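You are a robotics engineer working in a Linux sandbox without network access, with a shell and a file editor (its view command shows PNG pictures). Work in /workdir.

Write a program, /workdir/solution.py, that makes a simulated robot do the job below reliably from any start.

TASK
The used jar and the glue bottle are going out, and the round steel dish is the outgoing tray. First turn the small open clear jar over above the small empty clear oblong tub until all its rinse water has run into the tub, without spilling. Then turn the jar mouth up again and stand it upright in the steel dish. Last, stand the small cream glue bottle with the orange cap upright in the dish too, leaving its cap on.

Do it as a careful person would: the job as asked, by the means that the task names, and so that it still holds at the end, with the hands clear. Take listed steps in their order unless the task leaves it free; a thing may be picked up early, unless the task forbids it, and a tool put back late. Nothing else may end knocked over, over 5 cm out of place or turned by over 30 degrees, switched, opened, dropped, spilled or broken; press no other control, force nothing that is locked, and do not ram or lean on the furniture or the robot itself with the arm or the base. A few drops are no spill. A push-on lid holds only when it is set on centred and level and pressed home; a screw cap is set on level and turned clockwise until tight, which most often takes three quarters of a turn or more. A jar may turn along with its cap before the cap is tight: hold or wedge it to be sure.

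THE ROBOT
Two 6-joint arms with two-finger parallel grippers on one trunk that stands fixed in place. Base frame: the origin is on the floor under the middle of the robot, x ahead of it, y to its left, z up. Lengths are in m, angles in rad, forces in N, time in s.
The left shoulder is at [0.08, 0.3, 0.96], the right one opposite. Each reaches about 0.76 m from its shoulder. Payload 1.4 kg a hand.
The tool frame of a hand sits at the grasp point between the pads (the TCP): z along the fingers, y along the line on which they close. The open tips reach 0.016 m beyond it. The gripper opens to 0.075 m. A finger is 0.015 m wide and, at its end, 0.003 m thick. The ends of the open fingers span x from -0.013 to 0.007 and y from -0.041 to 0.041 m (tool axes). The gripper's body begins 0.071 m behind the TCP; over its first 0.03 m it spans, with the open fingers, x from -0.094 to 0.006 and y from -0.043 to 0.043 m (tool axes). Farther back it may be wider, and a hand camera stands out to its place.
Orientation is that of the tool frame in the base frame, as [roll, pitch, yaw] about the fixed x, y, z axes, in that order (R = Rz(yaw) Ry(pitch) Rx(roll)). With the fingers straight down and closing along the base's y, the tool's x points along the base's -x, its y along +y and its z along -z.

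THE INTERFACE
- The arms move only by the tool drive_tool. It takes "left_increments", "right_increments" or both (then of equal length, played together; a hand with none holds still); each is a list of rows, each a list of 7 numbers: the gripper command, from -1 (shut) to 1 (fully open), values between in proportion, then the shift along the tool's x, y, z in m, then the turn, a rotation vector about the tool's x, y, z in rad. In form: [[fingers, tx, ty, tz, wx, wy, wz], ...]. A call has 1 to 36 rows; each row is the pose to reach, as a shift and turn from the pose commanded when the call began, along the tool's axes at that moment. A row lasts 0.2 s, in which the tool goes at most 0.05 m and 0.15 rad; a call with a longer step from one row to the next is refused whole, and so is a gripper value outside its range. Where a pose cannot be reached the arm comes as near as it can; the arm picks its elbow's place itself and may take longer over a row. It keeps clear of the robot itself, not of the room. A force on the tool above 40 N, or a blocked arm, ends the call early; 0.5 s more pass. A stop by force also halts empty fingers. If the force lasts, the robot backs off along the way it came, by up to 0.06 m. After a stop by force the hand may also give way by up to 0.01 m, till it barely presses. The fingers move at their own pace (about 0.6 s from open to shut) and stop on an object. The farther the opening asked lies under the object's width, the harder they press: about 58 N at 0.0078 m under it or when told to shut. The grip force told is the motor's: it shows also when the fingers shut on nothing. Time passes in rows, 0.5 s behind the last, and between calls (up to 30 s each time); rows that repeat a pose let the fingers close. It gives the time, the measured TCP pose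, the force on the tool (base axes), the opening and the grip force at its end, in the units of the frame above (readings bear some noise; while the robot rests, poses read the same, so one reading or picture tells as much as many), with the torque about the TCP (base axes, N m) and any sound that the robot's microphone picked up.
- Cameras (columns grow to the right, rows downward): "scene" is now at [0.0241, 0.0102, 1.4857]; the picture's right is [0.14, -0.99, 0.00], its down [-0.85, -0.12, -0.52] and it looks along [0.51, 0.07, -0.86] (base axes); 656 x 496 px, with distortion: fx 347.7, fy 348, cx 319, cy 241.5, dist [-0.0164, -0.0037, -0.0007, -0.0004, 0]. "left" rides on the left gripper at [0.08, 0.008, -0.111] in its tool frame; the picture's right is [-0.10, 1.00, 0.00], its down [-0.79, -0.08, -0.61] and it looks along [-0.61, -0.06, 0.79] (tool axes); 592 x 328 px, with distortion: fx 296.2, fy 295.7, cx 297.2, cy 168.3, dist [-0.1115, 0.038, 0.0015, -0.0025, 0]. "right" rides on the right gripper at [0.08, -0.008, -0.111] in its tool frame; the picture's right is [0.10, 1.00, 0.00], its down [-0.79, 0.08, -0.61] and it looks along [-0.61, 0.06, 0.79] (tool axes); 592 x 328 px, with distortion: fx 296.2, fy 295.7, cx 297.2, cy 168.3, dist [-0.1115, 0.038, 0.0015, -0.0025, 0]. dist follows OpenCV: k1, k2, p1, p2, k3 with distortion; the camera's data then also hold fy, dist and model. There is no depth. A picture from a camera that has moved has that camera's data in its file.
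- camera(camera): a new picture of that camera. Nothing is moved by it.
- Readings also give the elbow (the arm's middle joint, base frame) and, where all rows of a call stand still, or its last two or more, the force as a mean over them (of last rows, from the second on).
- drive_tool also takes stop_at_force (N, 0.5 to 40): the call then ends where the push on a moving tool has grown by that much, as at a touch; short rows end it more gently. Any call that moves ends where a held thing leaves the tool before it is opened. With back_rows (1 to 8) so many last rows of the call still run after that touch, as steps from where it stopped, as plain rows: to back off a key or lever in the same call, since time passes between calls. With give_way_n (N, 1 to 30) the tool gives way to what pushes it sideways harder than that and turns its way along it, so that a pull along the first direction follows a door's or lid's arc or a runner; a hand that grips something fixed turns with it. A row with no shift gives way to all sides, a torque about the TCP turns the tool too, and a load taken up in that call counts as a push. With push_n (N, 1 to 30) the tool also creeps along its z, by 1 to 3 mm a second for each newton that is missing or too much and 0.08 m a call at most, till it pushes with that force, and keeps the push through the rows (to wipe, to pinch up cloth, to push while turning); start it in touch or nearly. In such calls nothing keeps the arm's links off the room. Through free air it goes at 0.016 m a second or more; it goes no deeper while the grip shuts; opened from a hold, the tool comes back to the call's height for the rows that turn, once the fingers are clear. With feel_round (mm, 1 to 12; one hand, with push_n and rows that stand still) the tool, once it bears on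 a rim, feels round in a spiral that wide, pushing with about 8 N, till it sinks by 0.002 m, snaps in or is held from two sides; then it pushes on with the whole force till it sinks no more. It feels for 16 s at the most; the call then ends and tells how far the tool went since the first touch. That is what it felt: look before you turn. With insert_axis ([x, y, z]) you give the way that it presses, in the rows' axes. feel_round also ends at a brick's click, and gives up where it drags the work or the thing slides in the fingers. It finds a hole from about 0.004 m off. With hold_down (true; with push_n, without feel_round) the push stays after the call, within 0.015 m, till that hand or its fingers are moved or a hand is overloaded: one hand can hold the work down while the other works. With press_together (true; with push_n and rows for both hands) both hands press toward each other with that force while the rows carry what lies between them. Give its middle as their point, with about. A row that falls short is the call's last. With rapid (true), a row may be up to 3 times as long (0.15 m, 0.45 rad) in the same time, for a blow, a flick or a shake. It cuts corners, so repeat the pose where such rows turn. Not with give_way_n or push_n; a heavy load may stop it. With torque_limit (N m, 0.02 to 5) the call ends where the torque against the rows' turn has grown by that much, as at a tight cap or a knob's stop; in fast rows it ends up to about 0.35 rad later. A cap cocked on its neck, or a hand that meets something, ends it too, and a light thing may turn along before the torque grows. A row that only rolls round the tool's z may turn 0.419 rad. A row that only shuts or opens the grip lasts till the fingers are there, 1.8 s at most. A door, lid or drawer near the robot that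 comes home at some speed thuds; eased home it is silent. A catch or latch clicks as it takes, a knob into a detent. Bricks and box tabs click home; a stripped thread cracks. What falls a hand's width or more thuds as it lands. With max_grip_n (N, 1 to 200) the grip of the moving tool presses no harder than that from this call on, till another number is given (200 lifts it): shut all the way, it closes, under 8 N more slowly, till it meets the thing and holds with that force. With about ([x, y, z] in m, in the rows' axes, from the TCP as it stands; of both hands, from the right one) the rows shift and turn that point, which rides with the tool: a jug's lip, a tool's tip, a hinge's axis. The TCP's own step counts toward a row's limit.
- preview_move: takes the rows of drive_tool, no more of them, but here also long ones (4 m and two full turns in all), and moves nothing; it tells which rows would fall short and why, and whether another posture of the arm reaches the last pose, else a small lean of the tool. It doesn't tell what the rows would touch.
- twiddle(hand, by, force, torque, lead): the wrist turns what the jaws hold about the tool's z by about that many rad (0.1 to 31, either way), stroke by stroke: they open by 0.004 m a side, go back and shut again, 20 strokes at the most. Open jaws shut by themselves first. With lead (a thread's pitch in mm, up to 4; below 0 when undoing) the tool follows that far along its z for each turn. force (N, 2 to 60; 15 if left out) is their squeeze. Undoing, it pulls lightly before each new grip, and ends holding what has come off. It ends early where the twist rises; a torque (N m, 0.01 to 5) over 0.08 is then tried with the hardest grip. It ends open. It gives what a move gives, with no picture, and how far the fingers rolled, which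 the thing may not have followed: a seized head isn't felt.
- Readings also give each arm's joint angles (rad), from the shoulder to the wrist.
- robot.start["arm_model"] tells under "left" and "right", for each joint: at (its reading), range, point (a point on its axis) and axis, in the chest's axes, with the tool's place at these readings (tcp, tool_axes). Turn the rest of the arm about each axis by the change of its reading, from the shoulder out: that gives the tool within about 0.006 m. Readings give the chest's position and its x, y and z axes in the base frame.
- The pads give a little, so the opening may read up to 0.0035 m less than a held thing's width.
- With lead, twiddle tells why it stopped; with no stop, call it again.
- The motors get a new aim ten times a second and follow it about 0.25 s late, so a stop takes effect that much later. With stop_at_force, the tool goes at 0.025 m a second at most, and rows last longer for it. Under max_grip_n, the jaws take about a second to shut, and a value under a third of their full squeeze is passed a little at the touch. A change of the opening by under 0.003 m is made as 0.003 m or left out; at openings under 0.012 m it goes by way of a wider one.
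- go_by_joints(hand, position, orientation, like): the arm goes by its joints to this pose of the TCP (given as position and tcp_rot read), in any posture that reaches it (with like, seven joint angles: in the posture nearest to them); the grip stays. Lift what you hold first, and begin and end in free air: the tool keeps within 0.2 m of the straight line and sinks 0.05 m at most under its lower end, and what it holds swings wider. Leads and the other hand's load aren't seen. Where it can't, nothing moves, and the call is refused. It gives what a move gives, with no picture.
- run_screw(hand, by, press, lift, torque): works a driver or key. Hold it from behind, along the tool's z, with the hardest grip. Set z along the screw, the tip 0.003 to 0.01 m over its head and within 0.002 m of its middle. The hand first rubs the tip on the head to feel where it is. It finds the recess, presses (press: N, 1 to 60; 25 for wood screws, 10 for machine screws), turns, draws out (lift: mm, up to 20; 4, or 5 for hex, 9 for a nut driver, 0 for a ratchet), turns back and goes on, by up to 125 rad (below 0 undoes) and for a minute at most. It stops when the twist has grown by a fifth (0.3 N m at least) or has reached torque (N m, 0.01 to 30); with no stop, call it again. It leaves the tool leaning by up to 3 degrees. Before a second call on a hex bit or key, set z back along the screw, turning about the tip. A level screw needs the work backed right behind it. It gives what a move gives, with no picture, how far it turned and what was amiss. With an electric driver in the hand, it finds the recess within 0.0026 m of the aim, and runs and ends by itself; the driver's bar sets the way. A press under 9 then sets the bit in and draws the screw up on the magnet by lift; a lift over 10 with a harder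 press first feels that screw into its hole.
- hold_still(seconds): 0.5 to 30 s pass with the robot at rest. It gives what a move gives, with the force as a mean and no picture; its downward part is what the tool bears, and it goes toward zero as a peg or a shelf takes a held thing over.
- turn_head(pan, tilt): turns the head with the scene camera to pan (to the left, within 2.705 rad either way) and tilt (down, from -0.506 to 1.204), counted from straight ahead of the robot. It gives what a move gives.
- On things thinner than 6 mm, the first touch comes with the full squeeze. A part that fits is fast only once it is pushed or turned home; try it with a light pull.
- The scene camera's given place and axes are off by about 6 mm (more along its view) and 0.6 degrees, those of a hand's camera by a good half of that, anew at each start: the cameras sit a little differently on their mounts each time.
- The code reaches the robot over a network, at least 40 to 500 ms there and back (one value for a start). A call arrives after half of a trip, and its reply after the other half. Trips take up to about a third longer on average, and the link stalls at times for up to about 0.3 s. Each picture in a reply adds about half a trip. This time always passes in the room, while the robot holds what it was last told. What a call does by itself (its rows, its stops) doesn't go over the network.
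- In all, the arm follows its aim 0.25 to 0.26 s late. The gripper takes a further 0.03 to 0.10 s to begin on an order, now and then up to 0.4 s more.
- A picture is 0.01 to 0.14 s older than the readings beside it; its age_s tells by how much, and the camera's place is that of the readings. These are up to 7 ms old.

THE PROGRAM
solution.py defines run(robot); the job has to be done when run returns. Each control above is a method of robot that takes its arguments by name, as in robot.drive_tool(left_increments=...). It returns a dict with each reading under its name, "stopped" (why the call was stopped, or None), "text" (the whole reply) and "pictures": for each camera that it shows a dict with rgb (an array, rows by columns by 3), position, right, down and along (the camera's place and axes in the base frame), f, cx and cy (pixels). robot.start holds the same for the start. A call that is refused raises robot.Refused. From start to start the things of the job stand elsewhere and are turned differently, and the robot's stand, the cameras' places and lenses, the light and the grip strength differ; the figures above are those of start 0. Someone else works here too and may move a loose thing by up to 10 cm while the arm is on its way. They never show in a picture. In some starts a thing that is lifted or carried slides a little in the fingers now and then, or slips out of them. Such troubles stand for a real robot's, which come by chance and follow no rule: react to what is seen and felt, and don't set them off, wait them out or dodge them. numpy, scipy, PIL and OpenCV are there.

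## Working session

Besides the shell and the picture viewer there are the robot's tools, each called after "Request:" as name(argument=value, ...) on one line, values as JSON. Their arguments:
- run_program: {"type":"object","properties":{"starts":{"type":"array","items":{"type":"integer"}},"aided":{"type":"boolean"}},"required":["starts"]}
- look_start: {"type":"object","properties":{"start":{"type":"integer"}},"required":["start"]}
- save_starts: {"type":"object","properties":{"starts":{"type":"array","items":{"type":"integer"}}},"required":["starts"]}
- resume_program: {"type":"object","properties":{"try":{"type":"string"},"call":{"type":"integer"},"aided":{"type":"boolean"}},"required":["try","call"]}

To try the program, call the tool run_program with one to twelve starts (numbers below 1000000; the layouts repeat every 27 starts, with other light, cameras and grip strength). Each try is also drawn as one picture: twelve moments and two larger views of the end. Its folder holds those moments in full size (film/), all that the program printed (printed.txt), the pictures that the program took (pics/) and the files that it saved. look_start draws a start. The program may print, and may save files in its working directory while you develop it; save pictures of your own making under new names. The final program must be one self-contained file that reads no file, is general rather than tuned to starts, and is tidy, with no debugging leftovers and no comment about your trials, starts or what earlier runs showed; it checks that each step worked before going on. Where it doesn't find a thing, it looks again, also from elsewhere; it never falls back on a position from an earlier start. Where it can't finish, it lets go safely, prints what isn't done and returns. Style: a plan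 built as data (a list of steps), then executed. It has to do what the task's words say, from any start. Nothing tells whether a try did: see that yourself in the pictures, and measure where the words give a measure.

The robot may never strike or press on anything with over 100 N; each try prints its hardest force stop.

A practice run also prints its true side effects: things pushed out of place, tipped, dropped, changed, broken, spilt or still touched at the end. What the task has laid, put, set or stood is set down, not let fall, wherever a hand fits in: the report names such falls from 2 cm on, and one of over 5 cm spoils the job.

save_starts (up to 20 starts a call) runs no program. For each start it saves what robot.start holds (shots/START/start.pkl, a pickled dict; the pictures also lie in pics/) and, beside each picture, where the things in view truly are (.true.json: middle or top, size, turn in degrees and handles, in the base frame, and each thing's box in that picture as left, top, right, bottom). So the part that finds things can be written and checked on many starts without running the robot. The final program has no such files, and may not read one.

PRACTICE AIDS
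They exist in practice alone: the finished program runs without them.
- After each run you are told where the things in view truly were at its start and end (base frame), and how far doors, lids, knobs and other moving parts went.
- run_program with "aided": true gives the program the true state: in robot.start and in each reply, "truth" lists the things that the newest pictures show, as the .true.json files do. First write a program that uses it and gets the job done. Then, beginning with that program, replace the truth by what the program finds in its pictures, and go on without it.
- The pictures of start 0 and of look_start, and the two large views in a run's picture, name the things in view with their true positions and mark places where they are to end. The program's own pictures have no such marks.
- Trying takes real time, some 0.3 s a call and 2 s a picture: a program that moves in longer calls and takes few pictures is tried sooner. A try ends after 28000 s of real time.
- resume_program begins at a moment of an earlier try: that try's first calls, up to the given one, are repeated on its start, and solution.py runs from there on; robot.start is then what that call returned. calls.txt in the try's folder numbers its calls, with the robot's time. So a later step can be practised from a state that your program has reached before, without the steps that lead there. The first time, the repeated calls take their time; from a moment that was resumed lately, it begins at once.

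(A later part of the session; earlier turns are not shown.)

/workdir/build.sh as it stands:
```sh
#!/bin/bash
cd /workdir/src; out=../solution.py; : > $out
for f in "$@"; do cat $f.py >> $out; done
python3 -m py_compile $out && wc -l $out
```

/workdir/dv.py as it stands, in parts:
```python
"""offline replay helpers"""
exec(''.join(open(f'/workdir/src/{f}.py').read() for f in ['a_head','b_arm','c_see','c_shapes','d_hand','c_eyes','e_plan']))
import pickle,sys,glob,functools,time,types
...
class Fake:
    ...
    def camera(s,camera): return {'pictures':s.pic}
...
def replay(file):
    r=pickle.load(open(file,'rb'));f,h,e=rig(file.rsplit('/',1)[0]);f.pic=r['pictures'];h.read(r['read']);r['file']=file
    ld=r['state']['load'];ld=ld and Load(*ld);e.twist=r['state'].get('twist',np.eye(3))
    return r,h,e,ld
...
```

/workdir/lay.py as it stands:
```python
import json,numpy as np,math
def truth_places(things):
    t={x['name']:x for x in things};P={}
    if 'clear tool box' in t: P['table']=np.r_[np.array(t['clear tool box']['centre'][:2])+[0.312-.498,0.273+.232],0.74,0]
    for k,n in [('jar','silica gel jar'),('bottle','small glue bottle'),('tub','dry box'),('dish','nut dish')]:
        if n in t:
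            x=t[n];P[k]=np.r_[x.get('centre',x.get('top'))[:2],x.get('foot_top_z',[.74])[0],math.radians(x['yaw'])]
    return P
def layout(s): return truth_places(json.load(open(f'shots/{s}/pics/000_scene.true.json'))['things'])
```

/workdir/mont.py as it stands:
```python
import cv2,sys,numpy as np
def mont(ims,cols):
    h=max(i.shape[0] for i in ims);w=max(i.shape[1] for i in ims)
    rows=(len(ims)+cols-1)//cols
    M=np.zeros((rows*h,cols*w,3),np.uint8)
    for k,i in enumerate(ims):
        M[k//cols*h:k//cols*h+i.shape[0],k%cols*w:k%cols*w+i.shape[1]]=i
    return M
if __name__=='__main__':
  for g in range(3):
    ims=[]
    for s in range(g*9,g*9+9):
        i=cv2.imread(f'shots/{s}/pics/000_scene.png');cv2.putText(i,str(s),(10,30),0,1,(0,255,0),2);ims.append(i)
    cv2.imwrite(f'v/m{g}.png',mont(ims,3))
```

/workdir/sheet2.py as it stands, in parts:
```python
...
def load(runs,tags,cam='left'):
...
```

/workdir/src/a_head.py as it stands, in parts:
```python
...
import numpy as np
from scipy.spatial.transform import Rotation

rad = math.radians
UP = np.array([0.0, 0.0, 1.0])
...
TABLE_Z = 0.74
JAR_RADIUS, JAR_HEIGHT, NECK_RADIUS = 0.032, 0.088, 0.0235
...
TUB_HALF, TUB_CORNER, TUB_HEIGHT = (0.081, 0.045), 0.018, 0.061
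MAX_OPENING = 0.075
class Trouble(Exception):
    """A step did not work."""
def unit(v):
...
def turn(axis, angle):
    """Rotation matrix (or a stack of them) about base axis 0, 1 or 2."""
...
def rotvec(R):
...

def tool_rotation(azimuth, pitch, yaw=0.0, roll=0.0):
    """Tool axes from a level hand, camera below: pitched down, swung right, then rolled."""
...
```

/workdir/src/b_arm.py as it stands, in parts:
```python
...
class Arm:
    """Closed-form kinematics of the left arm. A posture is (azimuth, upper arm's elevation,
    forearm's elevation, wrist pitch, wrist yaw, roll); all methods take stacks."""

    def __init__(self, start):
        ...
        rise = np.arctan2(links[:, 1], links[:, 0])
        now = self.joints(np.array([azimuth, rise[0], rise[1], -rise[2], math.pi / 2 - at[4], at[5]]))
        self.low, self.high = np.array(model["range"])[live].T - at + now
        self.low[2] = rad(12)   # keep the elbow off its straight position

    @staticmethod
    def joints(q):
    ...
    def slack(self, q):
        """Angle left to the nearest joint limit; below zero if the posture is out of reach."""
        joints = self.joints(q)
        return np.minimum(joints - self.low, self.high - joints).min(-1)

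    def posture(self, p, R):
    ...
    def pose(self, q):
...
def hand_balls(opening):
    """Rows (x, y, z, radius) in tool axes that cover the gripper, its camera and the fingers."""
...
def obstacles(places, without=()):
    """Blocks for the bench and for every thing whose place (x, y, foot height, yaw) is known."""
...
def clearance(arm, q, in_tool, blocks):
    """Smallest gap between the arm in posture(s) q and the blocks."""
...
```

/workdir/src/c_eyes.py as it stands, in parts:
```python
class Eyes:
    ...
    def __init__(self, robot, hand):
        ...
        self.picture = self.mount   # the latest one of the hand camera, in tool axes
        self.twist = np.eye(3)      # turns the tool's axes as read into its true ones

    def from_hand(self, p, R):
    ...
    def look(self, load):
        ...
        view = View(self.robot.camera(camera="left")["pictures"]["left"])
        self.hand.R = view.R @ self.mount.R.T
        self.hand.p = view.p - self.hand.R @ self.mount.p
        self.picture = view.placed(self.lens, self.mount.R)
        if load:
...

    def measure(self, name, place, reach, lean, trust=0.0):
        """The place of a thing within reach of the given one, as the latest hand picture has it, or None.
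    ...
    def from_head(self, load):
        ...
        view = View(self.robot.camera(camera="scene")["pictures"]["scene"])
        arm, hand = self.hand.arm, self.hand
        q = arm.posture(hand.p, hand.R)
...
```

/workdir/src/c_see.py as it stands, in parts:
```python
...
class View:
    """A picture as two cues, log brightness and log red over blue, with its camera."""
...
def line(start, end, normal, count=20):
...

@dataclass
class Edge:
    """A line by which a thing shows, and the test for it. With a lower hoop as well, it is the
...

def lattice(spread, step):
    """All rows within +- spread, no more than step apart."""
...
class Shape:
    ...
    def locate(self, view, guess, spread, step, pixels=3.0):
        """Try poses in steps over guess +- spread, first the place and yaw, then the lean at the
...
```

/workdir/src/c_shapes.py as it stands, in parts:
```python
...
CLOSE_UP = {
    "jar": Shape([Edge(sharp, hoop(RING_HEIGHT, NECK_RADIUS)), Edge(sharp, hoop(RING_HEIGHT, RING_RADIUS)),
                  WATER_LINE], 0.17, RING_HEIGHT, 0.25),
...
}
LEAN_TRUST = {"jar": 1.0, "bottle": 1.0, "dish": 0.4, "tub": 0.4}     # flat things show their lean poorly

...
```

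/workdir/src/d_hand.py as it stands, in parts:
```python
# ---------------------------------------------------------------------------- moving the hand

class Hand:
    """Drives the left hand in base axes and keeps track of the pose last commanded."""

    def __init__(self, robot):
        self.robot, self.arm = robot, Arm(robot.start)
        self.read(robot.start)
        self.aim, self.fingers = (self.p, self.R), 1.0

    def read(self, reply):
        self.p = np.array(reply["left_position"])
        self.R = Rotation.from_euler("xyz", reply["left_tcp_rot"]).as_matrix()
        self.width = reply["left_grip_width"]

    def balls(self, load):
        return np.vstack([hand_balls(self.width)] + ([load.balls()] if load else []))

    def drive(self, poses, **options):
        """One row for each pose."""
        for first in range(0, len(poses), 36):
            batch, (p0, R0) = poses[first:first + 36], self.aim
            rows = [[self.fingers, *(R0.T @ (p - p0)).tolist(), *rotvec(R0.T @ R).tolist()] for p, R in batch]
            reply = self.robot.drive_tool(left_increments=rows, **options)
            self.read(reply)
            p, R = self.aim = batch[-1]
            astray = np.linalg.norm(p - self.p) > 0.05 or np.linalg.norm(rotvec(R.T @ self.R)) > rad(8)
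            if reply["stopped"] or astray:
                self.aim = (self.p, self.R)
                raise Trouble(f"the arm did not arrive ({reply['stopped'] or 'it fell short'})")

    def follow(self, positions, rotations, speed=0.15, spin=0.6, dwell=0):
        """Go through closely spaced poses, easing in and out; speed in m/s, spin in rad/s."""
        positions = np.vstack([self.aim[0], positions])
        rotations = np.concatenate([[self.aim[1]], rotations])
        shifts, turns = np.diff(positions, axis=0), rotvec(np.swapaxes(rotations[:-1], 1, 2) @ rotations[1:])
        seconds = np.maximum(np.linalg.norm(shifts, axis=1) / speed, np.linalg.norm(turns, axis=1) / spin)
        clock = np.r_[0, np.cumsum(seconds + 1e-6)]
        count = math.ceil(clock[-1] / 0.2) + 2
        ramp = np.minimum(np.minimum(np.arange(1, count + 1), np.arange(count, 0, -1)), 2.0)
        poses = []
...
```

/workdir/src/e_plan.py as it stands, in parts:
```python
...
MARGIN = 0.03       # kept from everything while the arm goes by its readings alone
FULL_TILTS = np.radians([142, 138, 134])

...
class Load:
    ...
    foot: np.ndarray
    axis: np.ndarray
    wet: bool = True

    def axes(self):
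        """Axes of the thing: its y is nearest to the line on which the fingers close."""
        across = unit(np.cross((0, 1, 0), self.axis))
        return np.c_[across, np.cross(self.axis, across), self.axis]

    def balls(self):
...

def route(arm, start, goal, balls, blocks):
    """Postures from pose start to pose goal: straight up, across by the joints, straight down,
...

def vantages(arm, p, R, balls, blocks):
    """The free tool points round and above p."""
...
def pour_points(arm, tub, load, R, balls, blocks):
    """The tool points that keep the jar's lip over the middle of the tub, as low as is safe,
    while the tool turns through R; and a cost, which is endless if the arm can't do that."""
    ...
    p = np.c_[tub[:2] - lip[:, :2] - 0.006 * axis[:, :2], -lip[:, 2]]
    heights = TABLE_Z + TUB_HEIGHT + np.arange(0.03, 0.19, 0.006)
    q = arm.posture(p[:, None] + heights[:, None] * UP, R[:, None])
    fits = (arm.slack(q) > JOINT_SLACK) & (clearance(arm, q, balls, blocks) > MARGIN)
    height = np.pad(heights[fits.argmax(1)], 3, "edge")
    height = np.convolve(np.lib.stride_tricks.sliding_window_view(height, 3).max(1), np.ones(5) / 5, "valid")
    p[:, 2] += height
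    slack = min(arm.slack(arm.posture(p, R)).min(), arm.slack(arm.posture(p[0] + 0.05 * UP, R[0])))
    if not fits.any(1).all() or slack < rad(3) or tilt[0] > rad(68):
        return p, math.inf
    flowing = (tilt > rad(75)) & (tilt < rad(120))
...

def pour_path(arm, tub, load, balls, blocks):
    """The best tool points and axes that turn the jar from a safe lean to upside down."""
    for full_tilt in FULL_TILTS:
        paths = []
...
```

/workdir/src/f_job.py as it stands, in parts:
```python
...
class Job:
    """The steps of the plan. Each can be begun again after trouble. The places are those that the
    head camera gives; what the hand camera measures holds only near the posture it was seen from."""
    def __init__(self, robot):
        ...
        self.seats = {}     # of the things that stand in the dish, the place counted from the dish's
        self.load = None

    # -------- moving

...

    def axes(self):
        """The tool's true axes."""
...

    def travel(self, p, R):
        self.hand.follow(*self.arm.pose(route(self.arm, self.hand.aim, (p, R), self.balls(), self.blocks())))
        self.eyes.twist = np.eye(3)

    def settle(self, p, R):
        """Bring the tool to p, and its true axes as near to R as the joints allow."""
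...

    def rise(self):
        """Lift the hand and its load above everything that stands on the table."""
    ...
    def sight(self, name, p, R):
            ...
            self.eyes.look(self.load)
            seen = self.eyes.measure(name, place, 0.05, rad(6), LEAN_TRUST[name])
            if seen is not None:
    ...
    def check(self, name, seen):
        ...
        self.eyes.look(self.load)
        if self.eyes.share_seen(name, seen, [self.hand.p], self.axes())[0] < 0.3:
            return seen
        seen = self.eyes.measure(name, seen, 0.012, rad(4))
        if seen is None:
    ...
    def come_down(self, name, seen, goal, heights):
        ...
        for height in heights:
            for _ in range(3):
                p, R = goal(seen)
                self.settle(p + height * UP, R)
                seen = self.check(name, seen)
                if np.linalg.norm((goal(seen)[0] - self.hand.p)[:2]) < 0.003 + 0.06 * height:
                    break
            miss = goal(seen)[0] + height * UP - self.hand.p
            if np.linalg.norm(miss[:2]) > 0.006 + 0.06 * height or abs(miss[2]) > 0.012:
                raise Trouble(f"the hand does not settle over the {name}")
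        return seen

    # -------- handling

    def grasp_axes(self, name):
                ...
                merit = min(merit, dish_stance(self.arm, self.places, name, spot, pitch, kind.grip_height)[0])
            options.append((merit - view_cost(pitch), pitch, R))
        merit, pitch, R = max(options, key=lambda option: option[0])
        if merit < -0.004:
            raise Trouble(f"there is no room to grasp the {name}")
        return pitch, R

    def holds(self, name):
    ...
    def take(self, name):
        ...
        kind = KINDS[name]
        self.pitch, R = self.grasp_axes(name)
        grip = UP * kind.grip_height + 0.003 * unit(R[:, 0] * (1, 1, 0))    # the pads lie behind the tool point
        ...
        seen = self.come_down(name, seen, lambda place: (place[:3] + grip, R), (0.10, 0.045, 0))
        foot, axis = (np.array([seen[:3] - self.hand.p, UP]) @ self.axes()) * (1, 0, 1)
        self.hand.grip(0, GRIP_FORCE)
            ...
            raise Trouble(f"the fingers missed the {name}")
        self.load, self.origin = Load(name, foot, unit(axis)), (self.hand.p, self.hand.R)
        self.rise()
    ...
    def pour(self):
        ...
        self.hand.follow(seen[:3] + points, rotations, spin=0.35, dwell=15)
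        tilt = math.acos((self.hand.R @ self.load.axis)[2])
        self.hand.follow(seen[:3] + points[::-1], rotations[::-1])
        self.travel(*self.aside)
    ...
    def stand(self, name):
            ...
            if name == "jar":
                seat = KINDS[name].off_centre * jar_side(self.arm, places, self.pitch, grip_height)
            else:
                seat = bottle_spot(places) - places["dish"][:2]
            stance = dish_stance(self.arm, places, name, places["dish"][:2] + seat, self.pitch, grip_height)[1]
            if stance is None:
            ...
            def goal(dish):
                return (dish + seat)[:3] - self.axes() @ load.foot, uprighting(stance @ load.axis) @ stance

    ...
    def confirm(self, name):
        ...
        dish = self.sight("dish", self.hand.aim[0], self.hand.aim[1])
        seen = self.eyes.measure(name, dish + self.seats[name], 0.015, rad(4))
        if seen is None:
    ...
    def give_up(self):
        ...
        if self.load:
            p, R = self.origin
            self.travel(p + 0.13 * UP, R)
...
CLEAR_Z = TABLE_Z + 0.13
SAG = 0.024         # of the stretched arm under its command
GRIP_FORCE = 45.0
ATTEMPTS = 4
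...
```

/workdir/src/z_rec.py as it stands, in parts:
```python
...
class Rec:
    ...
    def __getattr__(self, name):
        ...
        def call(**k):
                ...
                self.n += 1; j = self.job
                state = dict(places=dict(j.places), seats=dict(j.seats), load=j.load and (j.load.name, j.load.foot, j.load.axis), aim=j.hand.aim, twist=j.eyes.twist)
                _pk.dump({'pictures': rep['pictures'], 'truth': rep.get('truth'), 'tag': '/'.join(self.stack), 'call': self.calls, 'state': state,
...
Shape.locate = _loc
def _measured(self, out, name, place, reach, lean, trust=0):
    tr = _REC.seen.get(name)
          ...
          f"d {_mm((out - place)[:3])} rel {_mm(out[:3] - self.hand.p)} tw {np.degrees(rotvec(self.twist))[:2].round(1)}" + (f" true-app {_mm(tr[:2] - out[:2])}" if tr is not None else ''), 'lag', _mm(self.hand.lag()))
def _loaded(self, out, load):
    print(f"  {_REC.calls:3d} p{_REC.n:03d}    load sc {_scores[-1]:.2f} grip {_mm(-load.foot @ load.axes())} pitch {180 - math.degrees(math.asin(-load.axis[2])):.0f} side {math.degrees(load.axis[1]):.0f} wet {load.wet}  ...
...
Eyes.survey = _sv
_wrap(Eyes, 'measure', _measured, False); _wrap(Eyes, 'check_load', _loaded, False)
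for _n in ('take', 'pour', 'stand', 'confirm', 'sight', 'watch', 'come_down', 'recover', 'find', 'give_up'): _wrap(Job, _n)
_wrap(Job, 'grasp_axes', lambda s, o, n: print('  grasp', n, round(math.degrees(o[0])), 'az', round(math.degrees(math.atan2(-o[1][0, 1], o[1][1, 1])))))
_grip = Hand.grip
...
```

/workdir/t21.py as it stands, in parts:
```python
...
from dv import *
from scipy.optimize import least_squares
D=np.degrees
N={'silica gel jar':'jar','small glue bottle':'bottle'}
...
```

```bash
cd /workdir && export OMP_NUM_THREADS=1 OPENBLAS_NUM_THREADS=1 && cat > t25.py <<'E'
"""online estimate of the wrist offsets; error of the jar over the tub at the pour's end"""
from t21 import *
np.set_printoptions(precision=1)
S=pickle.load(open('sightings.pkl','rb'));O=pickle.load(open('offsets.pkl','rb'))
def tp(arm,q0,q,d):
    o=np.r_[0,0,0,d];p,R=arm.pose(q+o);return p-arm.pose(q0+o)[0]+arm.pose(q0)[0],R
def est(arm,q0,s,P):
    q=unjoint(np.array([x['J'] for x in s]));pos=np.array([x['pos'] for x in s]);up=np.array([x['R'][:,2] for x in s]);hp=np.array([np.r_[x['head'][:2],.74+x['pivot']] for x in s]);sl=np.radians([P['lean'][x['name']] for x in s])
    def res(x):
        p,R=tp(arm,q0,q,x[:3]);return np.r_[((p+(R@pos[...,None])[...,0]-hp-np.r_[x[3:],0])/P['pos']).ravel(),((R@up[...,None])[:,:2,0]/sl[:,None]).ravel(),x[:3]/rad(2.7),x[3:]/.013]
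    return least_squares(res,np.zeros(5),loss='soft_l1',x_scale=.02).x
def evaluate(P,show=False):
  E=[];DD=[]
  for run,s in S.items():
    if run[-7:] in('start17','_start8'): continue
    log,st=pickle.load(open(run+'/log.pkl','rb'));arm=Arm(st);rd=lambda r:(np.array(r['left_position']),Rotation.from_euler('xyz',r['left_tcp_rot']).as_matrix())
    q0=arm.posture(*rd(st));k=max(i for i,x in enumerate(s) if x['name']=='tub');tub=s[k]
    use=lambda s:[x for x in s if P['all'] or 'sight' in x['tag'] or x['tag']=='pour']
    x=est(arm,q0,use(s[:k+1]),P) if P['cal'] else np.zeros(5)
    x1=est(arm,q0,s[:1],P);xe=est(arm,q0,[y for y in use(s) if y['name']=='dish' or 'confirm' not in y['tag']],P)
    p,R=tp(arm,q0,unjoint(tub['J']),x[:3]);seen=(p+R@tub['pos'])[:2];seen=seen+P['fuse']*(tub['head'][:2]+x[3:]-seen)
    r=pickle.load(open(f"{run}/p{tub['n']}_left.pkl",'rb'));ld=Load(*r['state']['load']);o=''
    for c,n,kk,rep in log:
        t=[y for y in rep.get('truth',[]) if y['name']=='silica gel jar']
        if c>r['call'] and t and t[0]['tilt']>125:
            p,R=tp(arm,q0,arm.posture(*rd(rep)),x[:3]);cen=p+R@(ld.foot+.044*ld.axis)
            e=np.r_[(t[0]['centre'][:2]-tub['true'][:2])-(cen[:2]-seen),t[0]['centre'][2]-cen[2]]*1000;E.append(e);o=f"end err {e} tilt {t[0]['tilt']-D(np.arccos((R@ld.axis)[2])):.0f}";break
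    T=O[run][3:6]*(1,-1,1)+(O[run][1]+O[run][2],0,0);DD.append(D(np.r_[x1[:3]-T,x[:3]-T,xe[:3]-T]))
    if show: print(run[9:].ljust(8),'true',D(T),'first',D(x1[:3]),'pour',D(x[:3]),'end',D(xe[:3]),'shift',x[3:]*1000,(tub['true']-tub['head'])[:2]*1000,o)
  print('rms',np.sqrt(np.mean(np.square(E),0)),'max',np.abs(E).max(0),'offs',np.sqrt(np.mean(np.square(DD),0)))
B=dict(cal=1,all=0,fuse=0,pos=(.005,.005,.005),lean={'jar':.7,'bottle':1.5,'dish':2.7,'tub':2.7})
evaluate({**B,'cal':0});evaluate(B,True)
for ch in ({'all':1},{'fuse':.5},{'fuse':1},{'pos':(.003,.003,.005)},{'pos':(.003,.003,.01),'fuse':.5},{'pos':(.01,.01,.01)}): print(ch,end=' ');evaluate({**B,**ch})
E
python3 t25.py
```

```text
rms [15.3  6.3 13.4] max [36.8 11.2 31.6] offs [0.7 0.5 1.5 2.6 1.4 1.5 0.4 0.5 0.9]
start2   true [ 1.5 -0.1  0.6] first [1.4 0.2 0.7] pour [ 1.9  0.5 -0.2] end [1.7 0.5 0.7] shift [-0.1 -5.8] [ 4.4 -4.9] end err [-2.2 -6.5  3.8] tilt 0
start0   true [-0.6  1.3 -2.1] first [-1.5  0.9 -1. ] pour [-0.9  1.1 -1.9] end [-0.8  0.8 -2.2] shift [-5.2  0.8] [-2.6  7.2] end err [-0.6 -7.6 -2.4] tilt -1
start10  true [-0.2  1.9 -2.1] first [-1.1  2.3 -0.3] pour [-0.2  2.2 -1.7] end [-0.3  1.5 -1.6] shift [-11.1  -5.4] [-9.6 -1.1] end err [ 3.9 -2.5  0.3] tilt -0
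start14  true [ 2.5 -0.   0.4] first [ 2.2 -0.5  0.7] pour [ 1.8 -0.4  1.3] end [ 2.2 -0.3  0.5] shift [ 2.2 -7. ] [ 0.5 -5.7] end err [12.   2.1 -0.9] tilt -3
start16  true [-0.2  2.4  0.7] first [-0.6  1.6 -0.1] pour [-0.2  1.7 -0.8] end [-0.1  1.6 -0.5] shift [ 1.5 -3.7] [ 0.9 -3.7] end err [ 3.  -2.9  2. ] tilt -1
start6   true [ 0.7 -0.1 -0.8] first [ 1.5  0.2 -0.3] pour [ 0.6  0.2 -1.5] end [ 0.8 -0.1 -0.9] shift [-5.6 -1.9] [-5.8  0.6] end err [ 3.  -0.5 -2. ] tilt -1
start7   true [ 2.5  1.1 -0.8] first [1.8 1.9 0.5] pour [2.  1.7 0.1] end [2.1 1.  0.2] shift [-4.9  3.9] [-2.7  9. ] end err [ 3.1 -3.4  0.1] tilt -2
start1   true [-1.6  0.  -0.2] first [-1.   0.7 -0.7] pour [-1.2  0.6 -0.6] end [-1.2  0.6 -0.8] shift [-8.3  0.7] [-7.9  4.5] end err [ 1.8 -0.6  5. ] tilt -2
start12  true [ 5.1 -1.5  0.7] first [ 5.4 -2.4  2.1] pour [ 5.9 -2.4  0.7] end [ 5.6 -2.4  1.4] shift [-0.8 -4.2] [-8.2 -5. ] end err [0.8 1.5 2. ] tilt -2
start13  true [1.3 0.5 2.7] first [1.9 0.7 1. ] pour [1.5 0.6 1.8] end [1.4 0.3 2.3] shift [-3.2 -4.2] [-2.8 -1.4] end err [2.4 3.1 3.4] tilt -2
start21  true [-2.3  2.8 -0.2] first [-1.6  2.8 -0.4] pour [-1.4  2.9 -1.1] end [-1.5  2.7 -0.3] shift [10.4 -3.2] [15.2 -3.2] end err [1.  4.  5.5] tilt -1
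start3   true [ 1.5 -1.5 -3.3] first [ 0.3 -1.5  0.4] pour [ 0.7 -1.3 -0.5] end [ 0.6 -1.6 -0.8] shift [-6.   5.2] [-8.6  7.1] end err [14.3 -4.  -2.9] tilt -1
start5   true [ 6.  -0.7  0.7] first [ 5.  -0.5  1.6] pour [ 5.5 -0.6  0.1] end [ 5.3 -1.1  1.4] shift [ -1.3 -10.5] [ -6.5 -11. ] end err [ 9.8  2.9 -4.1] tilt 1
rms [6.2 3.8 3.1] max [14.3  7.6  5.5] offs [0.7 0.5 1.5 0.5 0.5 1.1 0.4 0.5 0.9]
{'all': 1} rms [5.7 3.7 3.5] max [14.2  7.2  7. ] offs [0.7 0.5 1.5 0.5 0.5 1.  0.4 0.4 0.7]
{'fuse': 0.5} rms [4.7 3.  3.1] max [10.1  6.7  5.5] offs [0.7 0.5 1.5 0.5 0.5 1.1 0.4 0.5 0.9]
{'fuse': 1} rms [3.7 2.7 3.1] max [7.3 5.7 5.5] offs [0.7 0.5 1.5 0.5 0.5 1.1 0.4 0.5 0.9]
{'pos': (0.003, 0.003, 0.005)} rms [5.9 3.6 3.1] max [13.3  7.4  6.2] offs [0.7 0.5 1.5 0.5 0.4 1.1 0.4 0.4 0.9]
{'pos': (0.003, 0.003, 0.01), 'fuse': 0.5} rms [4.2 3.1 3.2] max [7.5 6.5 7.5] offs [0.7 0.5 1.4 0.6 0.5 1.1 0.5 0.4 0.9]
{'pos': (0.01, 0.01, 0.01)} rms [6.  4.  3.5] max [14.1  7.7  7.3] offs [0.7 0.5 1.4 0.6 0.5 1.1 0.5 0.5 1. ]
```

```bash
cd /workdir && cp -r src src_v15 && python3 - <<'E'
import re
def sub(f,a,b,n=1):
    s=open(f'src/{f}.py').read();assert s.count(a)>=1,(f,a);assert n!=1 or s.count(a)==1,(f,a,s.count(a));open(f'src/{f}.py','w').write(s.replace(a,b))
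sub('a_head','from scipy.spatial.transform import Rotation','from scipy.optimize import least_squares\nfrom scipy.spatial.transform import Rotation')
s=open('src/c_see.py').read();i=s.index('def lattice');j=s.index('@dataclass\nclass Sighting');lat=s[i:j];open('src/c_see.py','w').write(s[:i]+s[j:])
sub('a_head','def tool_rotation',lat+'def tool_rotation')
sub('b_arm','''    forearm's elevation, wrist pitch, wrist yaw, roll); all methods take stacks."""''',
'''    forearm's elevation, wrist pitch, wrist yaw, roll). The true posture differs from the one that
    is read by offsets at the wrist; the tool point is read right in the posture of rest."""''')
sub('b_arm','''        now = self.joints(np.array([azimuth, rise[0], rise[1], -rise[2], math.pi / 2 - at[4], at[5]]))
        self.low, self.high = np.array(model["range"])[live].T - at + now
        self.low[2] = rad(12)   # keep the elbow off its straight position
''','''        self.rest = np.array([azimuth, rise[0], rise[1], -rise[2], math.pi / 2 - at[4], at[5]])
        self.low, self.high = (np.array(model["range"])[live] + (rad(1), rad(-1))).T - at + self.joints(self.rest)
        self.low[2] = rad(15)   # a straight elbow upsets the force reading
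        self.offsets = np.zeros(6)
''')
sub('b_arm','''        joints = self.joints(q)
        return np.minimum(joints - self.low, self.high - joints).min(-1)
''','''        joints = self.joints(np.stack([q, self.posture_as_read(*self.pose(q))]))
        return np.minimum(joints - self.low, self.high - joints).min((0, -1))

    def within_limits(self, p, R):
        """The tool axes nearest to R in which the arm reaches p."""
        q = self.posture(p, R)
        if self.slack(q) > 0:
            return R
        changes = lattice(np.radians([20, 4]), np.radians([0.5, 1]))
        options = tool_rotation(q[0], q[3] + changes[:, 0], q[4], q[5] + changes[:, 1])
        sizes = np.where(self.slack(self.posture(p, options)) > 0, np.linalg.norm(changes, axis=1), math.inf)
        if sizes.min() == math.inf:
            raise Trouble("the place is out of reach")
        return options[sizes.argmin()]

    def drift(self):
        return self.pose(self.rest + self.offsets)[0] - self.pose(self.rest)[0]

    def true_pose(self, p, R):
        p, R = self.pose(self.posture(p, R) + self.offsets)
        return p - self.drift(), R

    def posture_as_read(self, p, R):
        return self.posture(p + self.drift(), R) - self.offsets
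''')
open('src/d_hand.py','w').write('''# ---------------------------------------------------------------------------- moving the hand

class Hand:
    """Drives the left hand. Its reading and its last command are kept as the robot has them;
    p, R and aim tell them as true poses in the base frame."""

    def __init__(self, robot):
        self.robot, self.arm, self.fingers = robot, Arm(robot.start), 1.0
        self.read(robot.start)
        self.command = self.reading

    def read(self, reply):
        self.reading = np.array(reply["left_position"]), Rotation.from_euler("xyz", reply["left_tcp_rot"]).as_matrix()
        self.width = reply["left_grip_width"]

    @property
    def p(self):
        return self.arm.true_pose(*self.reading)[0]

    @property
    def R(self):
        return self.arm.true_pose(*self.reading)[1]

    @property
    def aim(self):
        return self.arm.true_pose(*self.command)

    def lag(self):
        """How far the commanded point lies from the measured one."""
        return self.aim[0] - self.p

    def balls(self, load):
        return np.vstack([hand_balls(self.width)] + ([load.balls()] if load else []))

    def drive(self, commands, **options):
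        """One row for each command."""
        for first in range(0, len(commands), 36):
            batch, (p0, R0) = commands[first:first + 36], self.command
            rows = [[self.fingers, *(R0.T @ (p - p0)).tolist(), *rotvec(R0.T @ R).tolist()] for p, R in batch]
            reply = self.robot.drive_tool(left_increments=rows, **options)
            self.read(reply)
            if reply["stopped"] or "out of reach" in reply["text"]:
                self.command = self.reading
                raise Trouble(reply["stopped"] or "the arm fell short")
            self.command = batch[-1]

    def follow(self, positions, rotations, speed=0.15, spin=0.6, dwell=0):
        """Go through closely spaced poses, easing in and out; speed in m/s, spin in rad/s."""
        rotations = np.array([self.aim[1], *map(self.arm.within_limits, positions, rotations)])
        positions = np.vstack([self.aim[0], positions])
        shifts, turns = np.diff(positions, axis=0), rotvec(np.swapaxes(rotations[:-1], 1, 2) @ rotations[1:])
        seconds = np.maximum(np.linalg.norm(shifts, axis=1) / speed, np.linalg.norm(turns, axis=1) / spin)
        clock = np.r_[0, np.cumsum(seconds + 1e-6)]
        count = math.ceil(clock[-1] / 0.2) + 2
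        ramp = np.minimum(np.minimum(np.arange(1, count + 1), np.arange(count, 0, -1)), 2.0)
        commands = []
        for at in np.interp(np.cumsum(ramp) / ramp.sum() * clock[-1], clock, np.arange(len(clock))):
            k = min(int(at), len(shifts) - 1)
            p = positions[k] + (at - k) * shifts[k]
            R = rotations[k] @ Rotation.from_rotvec((at - k) * turns[k]).as_matrix()
            commands.append(self.arm.pose(self.arm.posture_as_read(p, R)))
        self.drive(commands + commands[-1:] * dwell)
        if np.linalg.norm(self.lag()) > 0.05 or np.linalg.norm(rotvec(self.aim[1].T @ self.R)) > rad(8):
            raise Trouble("something holds the arm back")

    def shift(self, by, speed=0.06):
        """Move the commanded point in a straight line. The arm's lag rides along, so the tool moves by as much."""
        p, R = self.aim
        self.follow(np.linspace(p, p + by, 9)[1:], [R] * 8, speed)

    def reach(self, p, R, speed=0.06):
        """Bring the measured pose to p and R, making up for the soft joints.
        Gives up where the tool rests on something."""
        for _ in range(4):
            self.follow([p + self.lag()], [R @ self.R.T @ self.aim[1]], speed, 0.3)
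            if (np.abs(p - self.p) < (0.002, 0.002, 0.004)).all() or self.lag()[2] < -0.011:
                return

    def grip(self, opening, force=200.0):
        self.fingers = float(np.clip(2 * opening / MAX_OPENING - 1, -1, 1))
        self.drive([self.command] * 2, max_grip_n=force)


''')
sub('c_shapes','LEAN_TRUST = {"jar": 1.0, "bottle": 1.0, "dish": 0.4, "tub": 0.4}     # flat things show their lean poorly',
 'LEAN_DOUBT = {"jar": rad(0.8), "bottle": rad(1.5), "dish": rad(3), "tub": rad(3)}     # of a lean seen close up')
sub('c_eyes','''        self.twist = np.eye(3)      # turns the tool's axes as read into its true ones
''','''        self.head_shift = np.zeros(3)   # of the head camera from its given place
        self.clues = []     # what the calibration goes by
''')
sub('c_eyes','''        self.hand.R = view.R @ self.mount.R.T
        self.hand.p = view.p - self.hand.R @ self.mount.p
''','''        R = view.R @ self.mount.R.T
        self.hand.reading = view.p - R @ self.mount.p, R
''')
s=open('src/c_eyes.py').read();i=s.index('    def measure');j=s.index('        arm, hand = self.hand.arm')
open('src/c_eyes.py','w').write(s[:i]+'''    def locate(self, name, place, reach, lean):
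        """A sighting, in the latest hand picture, of a thing within reach of this place; or None."""
        shape, view = CLOSE_UP[name], self.from_hand(self.hand.p, self.hand.R)
        pace = 4.5 * np.linalg.norm(place[:3] + UP * shape.pivot - view.p) / view.focal[0]
        spin = rad(3) * (name == "tub")
        return shape.locate(view, np.r_[place, 0, 0], (reach, reach, min(reach, 0.024), 2 * spin, lean, lean),
                            (pace, pace, min(3 * pace, reach / 2), spin, rad(1.5), rad(1.5)))

    def measure(self, name, place, reach=0.012):
        """The place of a thing near the given one, as the latest hand picture has it, or None."""
        found = self.locate(name, place, reach, rad(1))
        return found and found.pose[:4]

    def calibrate(self, name, places):
        """Like measure, but farther round. The thing stands upright at the place that the head gave
        for it; that tells the wrist's offsets and the head camera's shift, and so corrects all places."""
        found = self.locate(name, places[name], 0.05, rad(3 if self.clues else 7.5))
        if found is None:
            return None
        hand, pivot = self.hand, UP * CLOSE_UP[name].pivot
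        in_tool = np.array([found.pose[:3] + pivot - hand.p, found.R[:, 2]]) @ hand.R
        self.clues.append((*hand.reading, in_tool.T, places[name][:3] + pivot - self.head_shift, LEAN_DOUBT[name]))
        read_p, read_R, seen, by_head, doubts = map(np.array, zip(*self.clues))

        def misfit(guess):
            hand.arm.offsets[3:] = guess[:3]
            p, R = hand.arm.true_pose(read_p, read_R)
            spot, up = np.moveaxis(R @ seen, -1, 0)
            apart = p + spot - by_head - np.r_[guess[3:], 0]
            return np.r_[(apart / (0.004, 0.004, 0.006)).ravel(), (up[:, :2] / doubts[:, None]).ravel(),
                         guess[:3] / rad(2.7), guess[3:] / 0.013]

        best = least_squares(misfit, np.zeros(5), loss="soft_l1", x_scale=0.02).x
        for other, place in places.items():
            places[other] = place + np.r_[best[3:] - self.head_shift[:2], 0, 0]
        hand.arm.offsets[3:], self.head_shift[:2] = best[:3], best[3:]
        return np.r_[hand.p + hand.R @ in_tool[0] - pivot, found.pose[3]]

    def from_head(self, load):
        """A head picture with the arm blanked out."""
        view = View(self.robot.camera(camera="scene")["pictures"]["scene"])
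        view.p += self.head_shift
'''+s[j:])
# planner
s=open('src/e_plan.py').read();i=s.index('def route');j=s.index('def vantages')
open('src/e_plan.py','w').write(s[:i]+'''def column(arm, p, R, level):
    """Postures from a pose straight up to a level, as far as the joints allow."""
    q = arm.posture(np.linspace(p, p + UP * max(level - p[2], 0), 9), R)
    slack = arm.slack(q)
    return q[np.logical_and.accumulate(slack >= min(slack[0], rad(1)))]


def route(arm, start, goal, balls, blocks):
    """Postures from pose start to pose goal: straight up, across by the joints, straight down,
    no higher than it takes to keep the margin."""
    best = (-math.inf, None)
    for level in min(start[0][2], goal[0][2]) + np.arange(0, 0.2, 0.015):
        rise, fall = column(arm, *start, level), column(arm, *goal, level)[::-1]
        across = np.linspace(rise[-1], fall[0], 25)
        gap = clearance(arm, across, balls, blocks).min()
        if gap > best[0] + 0.002:
            best = (gap, np.vstack([rise, across, fall]))
        if gap > MARGIN:
            break
    if best[0] < 0.004:
        raise Trouble("no free way for the arm")
    return best[1]


'''+s[j:])
sub('e_plan','''FULL_TILTS''','''FULL_TILTS''',0)
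sub('e_plan','''FULL_TILTS = np''','''SAG = 0.024         # of the stretched arm under its command
FULL_TILTS = np''')
sub('f_job','SAG = 0.024         # of the stretched arm under its command\n','')
s=open('src/e_plan.py').read();i=s.index('    heights = TABLE_Z');j=s.index('    if not fits.any(1)')
open('src/e_plan.py','w').write(s[:i]+'''    heights = TABLE_Z + TUB_HEIGHT + np.arange(0.03, 0.19, 0.006)
    columns = p[:, None] + heights[:, None] * UP
    fits = ((arm.slack(arm.posture(columns + SAG * UP, R[:, None])) > JOINT_SLACK)
            & (clearance(arm, arm.posture(columns, R[:, None]), balls, blocks) > MARGIN))
    height = np.pad(heights[fits.argmax(1)], 3, "edge")
    height = np.convolve(np.lib.stride_tricks.sliding_window_view(height, 3).max(1), np.ones(5) / 5, "valid")
    p[:, 2] += height + SAG
    slack = arm.slack(arm.posture(p, R)).min()
'''+s[j:])
sub('e_plan',"The tool points that keep the jar's lip","The commanded points that keep the jar's lip")
E
cat > t2.py <<'E'
from dv import *
from lay import layout
st=pickle.load(open('shots/4/start.pkl','rb'));arm=Arm(st)
D=np.degrees
def az(R): return D(math.atan2(-R[0,1],R[1,1]))
def one(s):
    P=layout(s);o=f'{s:2d} r {np.linalg.norm((P["tub"][:3]-arm.base)[:2]):.2f}';K=KINDS['jar'];pj=K.pitches[0];bl=obstacles(P,['jar'])
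    for d4,slide,rot in ((0,0,0),(-4,0,0),(5,0,0),(0,.02,0),(0,0,6),(0,0,-6)):
      arm.offsets[3]=rad(d4)
      m,R=best_stance(arm,P['jar'][:3]+UP*K.grip_height,pj,.075,bl)
      if R is None: o+=' | nograsp';continue
      L=Load('jar',R.T@(-UP*(K.grip_height+slide)),turn(1,rad(rot))@R.T@UP);B=np.vstack([hand_balls(.063),L.balls()])
      try:
        p,Rs=pour_path(arm,P['tub'],L,B,bl);t=np.arccos((Rs@L.axis)[:,2]);lipz=(p+Rs@(L.foot+.088*L.axis))[:,2]-NECK_RADIUS*np.sin(t)-.801-SAG
        q=arm.posture(p,Rs)
        o+=f' | {D(t[0]):.0f}-{D(t[-1]):.0f} h {np.interp(90,D(t),lipz)*1000:3.0f} {lipz[-1]*1000:3.0f} b{D(q[:,1]-q[:,2]).min():.0f}'
      except Trouble as e: o+=f' | FAIL'.ljust(23)
    return o
from multiprocessing import Pool
for o in Pool(2).map(one,range(27)): print(o)
E
export OMP_NUM_THREADS=1 OPENBLAS_NUM_THREADS=1; time python3 t2.py
```

```text
 0 r 0.69 | 65-142 h  60 108 b23 | 65-142 h  60 108 b41 | 65-142 h  60 108 b23 | 65-142 h  58 120 b38 | 66-142 h  64 120 b36 | 65-142 h  58  95 b27
 1 r 0.63 | 49-142 h  55 113 b36 | 49-142 h  55 113 b36 | 49-142 h  55 144 b36 | 42-142 h  56 131 b26 | 48-142 h  64 150 b39 | 50-142 h  49 101 b37
 2 r 0.65 | 49-142 h  51 113 b24 | 57-142 h  53 113 b42 | 49-142 h  51 122 b24 | 49-142 h  48 130 b34 | 48-142 h  60 136 b20 | 58-142 h  49  96 b45
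 3 r 0.65 | 57-142 h  53 113 b41 | 57-142 h  53 113 b41 | 57-142 h  53 132 b41 | 49-142 h  48 125 b36 | 57-142 h  59 134 b39 | 50-142 h  45  96 b24
 4 r 0.63 | 49-142 h  55 113 b40 | 49-142 h  55 113 b40 | 49-142 h  55 144 b40 | 42-142 h  56 131 b24 | 48-142 h  64 150 b38 | 50-142 h  49 101 b42
 5 r 0.60 | 42-142 h  56 132 b43 | 42-142 h  56 132 b43 | 42-142 h  56 174 b43 | 42-142 h  56 162 b49 | 40-138 h  64 150 b41 | 44-142 h  48 101 b45
 6 r 0.67 | 65-142 h  88 113 b39 | 65-142 h  88 113 b39 | 57-142 h  93 113 b26 | 57-142 h  93 126 b38 | 66-142 h  98 120 b35 | 65-142 h  69 102 b43
 7 r 0.57 | 42-142 h  49 156 b58 | 42-142 h  49 156 b58 | 42-138 h  49 151 b57 | 42-142 h  45 180 b61 | 40-138 h  59 174 b56 | 44-142 h  46 104 b59
 8 r 0.63 | 42-142 h  48 113 b21 | 49-142 h  50 113 b44 | 42-142 h  48 144 b21 | 42-142 h  45 134 b29 | 48-142 h  60 156 b42 | 44-142 h  44  95 b25
 9 r 0.59 | 49-142 h  56 139 b55 | 49-142 h  56 139 b55 | 49-142 h  56 175 b55 | 42-142 h  56 167 b47 | 40-138 h  64 155 b34 | 50-142 h  55 101 b57
10 r 0.57 | 42-142 h  49 157 b59 | 42-142 h  49 157 b59 | 42-138 h  49 156 b59 | 42-142 h  45 181 b63 | 40-138 h  59 174 b58 | 44-142 h  46 104 b61
11 r 0.63 | 49-142 h  55 113 b39 | 49-142 h  55 113 b39 | 49-142 h  55 145 b39 | 42-142 h  53 134 b28 | 48-142 h  64 156 b41 | 50-142 h  49  96 b42
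12 r 0.58 | 42-142 h  48 144 b51 | 42-142 h  48 144 b51 | 42-142 h  48 180 b51 | 42-142 h  46 168 b55 | 40-138 h  58 162 b50 | 44-142 h  44 101 b53
13 r 0.69 | 65-142 h  60 113 b23 | 65-142 h  60 113 b41 | 65-142 h  60 113 b23 | 65-142 h  59 126 b38 | 66-142 h  62 120 b37 | 65-142 h  58 102 b28
14 r 0.64 | 49-142 h  50 113 b39 | 49-142 h  50 113 b39 | 49-142 h  50 138 b39 | 42-142 h  47 126 b21 | 48-142 h  60 144 b36 | 50-142 h  44 101 b41
15 r 0.62 | 42-142 h  48 113 b29 | 49-142 h  50 113 b48 | 42-142 h  48 155 b29 | 42-142 h  46 139 b35 | 40-142 h  59 162 b26 | 44-142 h  44 101 b32
16 r 0.57 | 57-142 h  53 157 b78 | 57-142 h  53 157 b78 | 57-138 h  54 152 b78 | 57-142 h  52 181 b82 | 66-138 h  62 176 b83 | 50-142 h  44 106 b71
17 r 0.65 | 49-142 h  55 113 b23 | 57-142 h  56 113 b42 | 49-142 h  55 122 b23 | 49-142 h  54 126 b34 | 57-142 h  63 125 b40 | 58-142 h  51 101 b44
18 r 0.63 | 49-142 h  50 113 b38 | 49-142 h  50 113 b38 | 49-142 h  50 139 b38 | 42-142 h  46 131 b23 | 48-142 h  60 151 b37 | 50-142 h  44 101 b38
19 r 0.59 | 42-142 h  56 137 b46 | 42-142 h  56 137 b46 | 42-142 h  56 174 b46 | 42-142 h  56 162 b50 | 40-138 h  64 150 b43 | 44-142 h  50 101 b47
20 r 0.63 | 42-142 h  50 118 b22 | 49-142 h  51 118 b44 | 42-142 h  50 149 b22 | 42-142 h  45 134 b30 | 48-142 h  60 156 b42 | 50-142 h  48  95 b46
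21 r 0.61 | 65-142 h  60 124 b78 | 65-142 h  60 124 b78 | 65-142 h  60 164 b78 | 42-142 h  51 150 b33 | 66-142 h  62 176 b76 | 65-142 h  58 102 b80
22 r 0.68 | 65-142 h  60 113 b33 | 65-142 h  60 113 b47 | 65-142 h  60 113 b33 | 57-142 h  52 126 b32 | 66-142 h  62 120 b29 | 65-142 h  58 101 b36
23 r 0.62 | 42-142 h  51 118 b31 | 49-142 h  50 118 b49 | 42-142 h  51 156 b31 | 42-142 h  46 145 b37 | 40-142 h  59 167 b28 | 44-142 h  45 101 b34
24 r 0.61 | 42-142 h  48 122 b37 | 42-142 h  48 122 b37 | 42-142 h  48 162 b37 | 42-142 h  46 149 b42 | 40-142 h  56 174 b34 | 44-142 h  44  96 b39
25 r 0.63 | 49-142 h  50 113 b42 | 49-142 h  50 113 b42 | 49-142 h  50 144 b42 | 42-142 h  46 130 b27 | 48-142 h  58 150 b40 | 58-142 h  49 101 b53
26 r 0.59 | 49-142 h  52 144 b56 | 49-142 h  52 144 b56 | 49-142 h  52 181 b56 | 42-142 h  48 168 b49 | 48-138 h  61 157 b55 | 50-142 h  44 101 b58
real	1m55.297s
user	3m23.867s
sys	0m4.667s
```

```bash
cd /workdir && python3 - <<'E'
def sub(f,a,b):
    s=open(f'src/{f}.py').read();assert s.count(a)==1,(f,a,s.count(a));open(f'src/{f}.py','w').write(s.replace(a,b))
def cut(f,a,b,new):
    s=open(f'src/{f}.py').read();i=s.index(a);j=s.index(b,i);open(f'src/{f}.py','w').write(s[:i]+new+s[j:])
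cut('e_plan','    slack = arm.slack(arm.posture(p, R)).min()','\n\ndef pour_path','''    q = arm.posture(p, R)
    if not fits.any(1).all() or arm.slack(q).min() < rad(2) or tilt[0] > rad(68):
        return p, math.inf
    flowing, bend = (tilt > rad(75)) & (tilt < rad(120)), arm.joints(q)[:, 2].min()
    return p, height[flowing].mean() + 0.02 * tilt[0] + 0.15 * math.exp(-bend / rad(12))
''')
cut('f_job','    """The steps of the plan.','    def __init__','''    """The steps of the plan. Each can be begun again after trouble."""

''')
sub('f_job','''        self.load = None

    # -------- moving''','''        self.load = None

    # -------- moving''')
cut('f_job','    def axes(self)','    def rise','''    def travel(self, p, R):
        goal = p, self.arm.within_limits(p, R)
        self.hand.follow(*self.arm.pose(route(self.arm, self.hand.aim, goal, self.balls(), self.blocks())))

''')
sub('f_job','seen = self.eyes.measure(name, place, 0.05, rad(6), LEAN_TRUST[name])','seen = self.eyes.calibrate(name, self.places)')
sub('f_job','[self.hand.p], self.axes())','[self.hand.p], self.hand.R)')
sub('f_job','self.eyes.measure(name, seen, 0.012, rad(4))','self.eyes.measure(name, seen)')
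sub('f_job','self.settle(p + height * UP, R)','self.hand.reach(p + height * UP, R)')
sub('f_job','UP]) @ self.axes())','UP]) @ self.hand.R)')
sub('f_job','self.load, self.origin = Load(name, foot, unit(axis)), (self.hand.p, self.hand.R)','self.load = Load(name, foot, unit(axis), pitch, (self.hand.p, self.hand.R))')
sub('f_job','self.pitch, R = self.grasp_axes(name)','pitch, R = self.grasp_axes(name)')
sub('f_job','jar_side(self.arm, places, self.pitch, grip_height)','jar_side(self.arm, places, load.pitch, grip_height)')
sub('f_job','seat, self.pitch, grip_height)','seat, load.pitch, grip_height)')
sub('f_job','p, R = self.origin','p, R = self.load.origin')
sub('e_plan','''    axis: np.ndarray
    wet: bool = True
''','''    axis: np.ndarray
    origin: tuple = None    # the tool's pose when it was taken
    wet: bool = True

    def pitch(self):
        """The pitch of the tool at which the thing is upright."""
        return math.atan2(-self.axis[2], -self.axis[0])
''')
sub('f_job','unit(axis), pitch, (self','unit(axis), (self')
sub('f_job','places, load.pitch, grip','places, load.pitch(), grip')
sub('f_job','seat, load.pitch, grip','seat, load.pitch(), grip')
sub('f_job','pitch, R = self.grasp_axes(name)','R = self.grasp_axes(name)')
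sub('f_job','''            options.append((merit - view_cost(pitch), pitch, R))
        merit, pitch, R = max''','''            options.append((merit - view_cost(pitch), R))
        merit, R = max''')
sub('f_job','        return pitch, R\n','        return R\n')
cut('f_job','        for _ in range(3):\n            planned','        tilt = math.acos','''        for _ in range(3):
            foot, tub = self.load.foot, (seen + self.places["tub"]) / 2
            points, rotations = pour_path(self.arm, tub, self.load, self.balls(), self.blocks())
            self.travel(points[0], rotations[0])
            self.watch()
            seen = self.check("tub", seen)
            if np.linalg.norm(self.load.foot - foot) < 0.005 and np.linalg.norm((seen - tub)[:2]) < 0.012:
                break
        else:
            raise Trouble("the jar does not come to lie over the tub")
        self.hand.follow(points, rotations, spin=0.35, dwell=15)
''')
sub('f_job','self.hand.follow(seen[:3] + points[::-1], rotations[::-1])','self.hand.follow(points[::-1], rotations[::-1])')
sub('f_job','(dish + seat)[:3] - self.axes() @ load.foot','(dish + seat)[:3] - self.hand.R @ load.foot')
sub('f_job','self.eyes.measure(name, dish + self.seats[name], 0.015, rad(4))','self.eyes.measure(name, dish + self.seats[name], 0.015)')
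# recorder
sub('z_rec',', twist=j.eyes.twist)',', offsets=j.arm.offsets.copy(), shift=j.eyes.head_shift.copy())')
cut('z_rec','def _measured','def _loaded','''def _measured(self, out, name, place, *a):
    tr = _REC.seen.get(name); cal = isinstance(place, dict)
    if cal: place = place[name]
    print(f"  {_REC.calls:3d} p{_REC.n:03d} {'/'.join(_REC.stack):44s} {name} sc {_scores[-1]:.2f}", 'NONE' if out is None else
          f"d {_mm((out - place)[:3])} rel {_mm(out[:3] - self.hand.p)}" + (f" true-app {_mm(tr[:2] - out[:2])}" if tr is not None else ''), 'lag', _mm(self.hand.lag()),
          f"off {np.degrees(self.hand.arm.offsets[3:]).round(1)} sh {_mm(self.head_shift[:2])}" if cal else '')
''')
sub('z_rec',"_wrap(Eyes, 'measure', _measured, False);","_wrap(Eyes, 'measure', _measured, False); _wrap(Eyes, 'calibrate', _measured, False);")
sub('z_rec',"round(math.degrees(o[0])), 'az', round(math.degrees(math.atan2(-o[1][0, 1], o[1][1, 1])))","round(math.degrees(math.atan2(-o[2, 2], -o[2, 0]))), 'az', round(math.degrees(math.atan2(-o[0, 1], o[1, 1])))")
s=open('dv.py').read().replace("e.twist=r['state'].get('twist',np.eye(3))","h.arm.offsets=r['state'].get('offsets',np.zeros(6));e.head_shift=r['state'].get('shift',np.zeros(3))");open('dv.py','w').write(s)
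E
cat > pr.py <<'E'
"""true place of the jar's lip over the tub at the end of the pour"""
from dv import *
D=np.degrees
np.set_printoptions(precision=0)
for run in sum([sorted(glob.glob('runs/'+g)) for g in sys.argv[1].split(',')],[]):
    log,st=pickle.load(open(run+'/log.pkl','rb'));o=run[5:].ljust(15);tub=None;last=None
    for i,(c,n,k,r) in enumerate(log):
        T={t['name']:t for t in r.get('truth',[])};tub=T.get('dry box',tub)
        if 'silica gel jar' in T and T['silica gel jar']['tilt']>125 and k.get('left_increments',[0,1])[-1]==k.get('left_increments',[0,1])[-2]: last=T['silica gel jar'],r,tub
    if last:
        t,r,tub=last;R=Rotation.from_euler('xyz',r['left_tcp_rot']).as_matrix();ax=R@(.5,0,-.866);ax=unit(ax*(1,1,0))*np.sin(rad(t['tilt']))+UP*np.cos(rad(t['tilt']))
        lip=t['centre']+.044*ax+NECK_RADIUS*unit(ax*ax[2]-UP)-np.r_[tub['centre'][:2],.801]
        o+=f" tilt {t['tilt']:3d} lip {str(lip*1000):17s} across {(lip@turn(2,rad(tub['yaw'])))[1]*1000:4.0f}"
    print(o)
E
./build.sh a_head b_arm c_see c_shapes d_hand c_eyes e_plan f_job z_rec
```

```text
1301 ../solution.py
```

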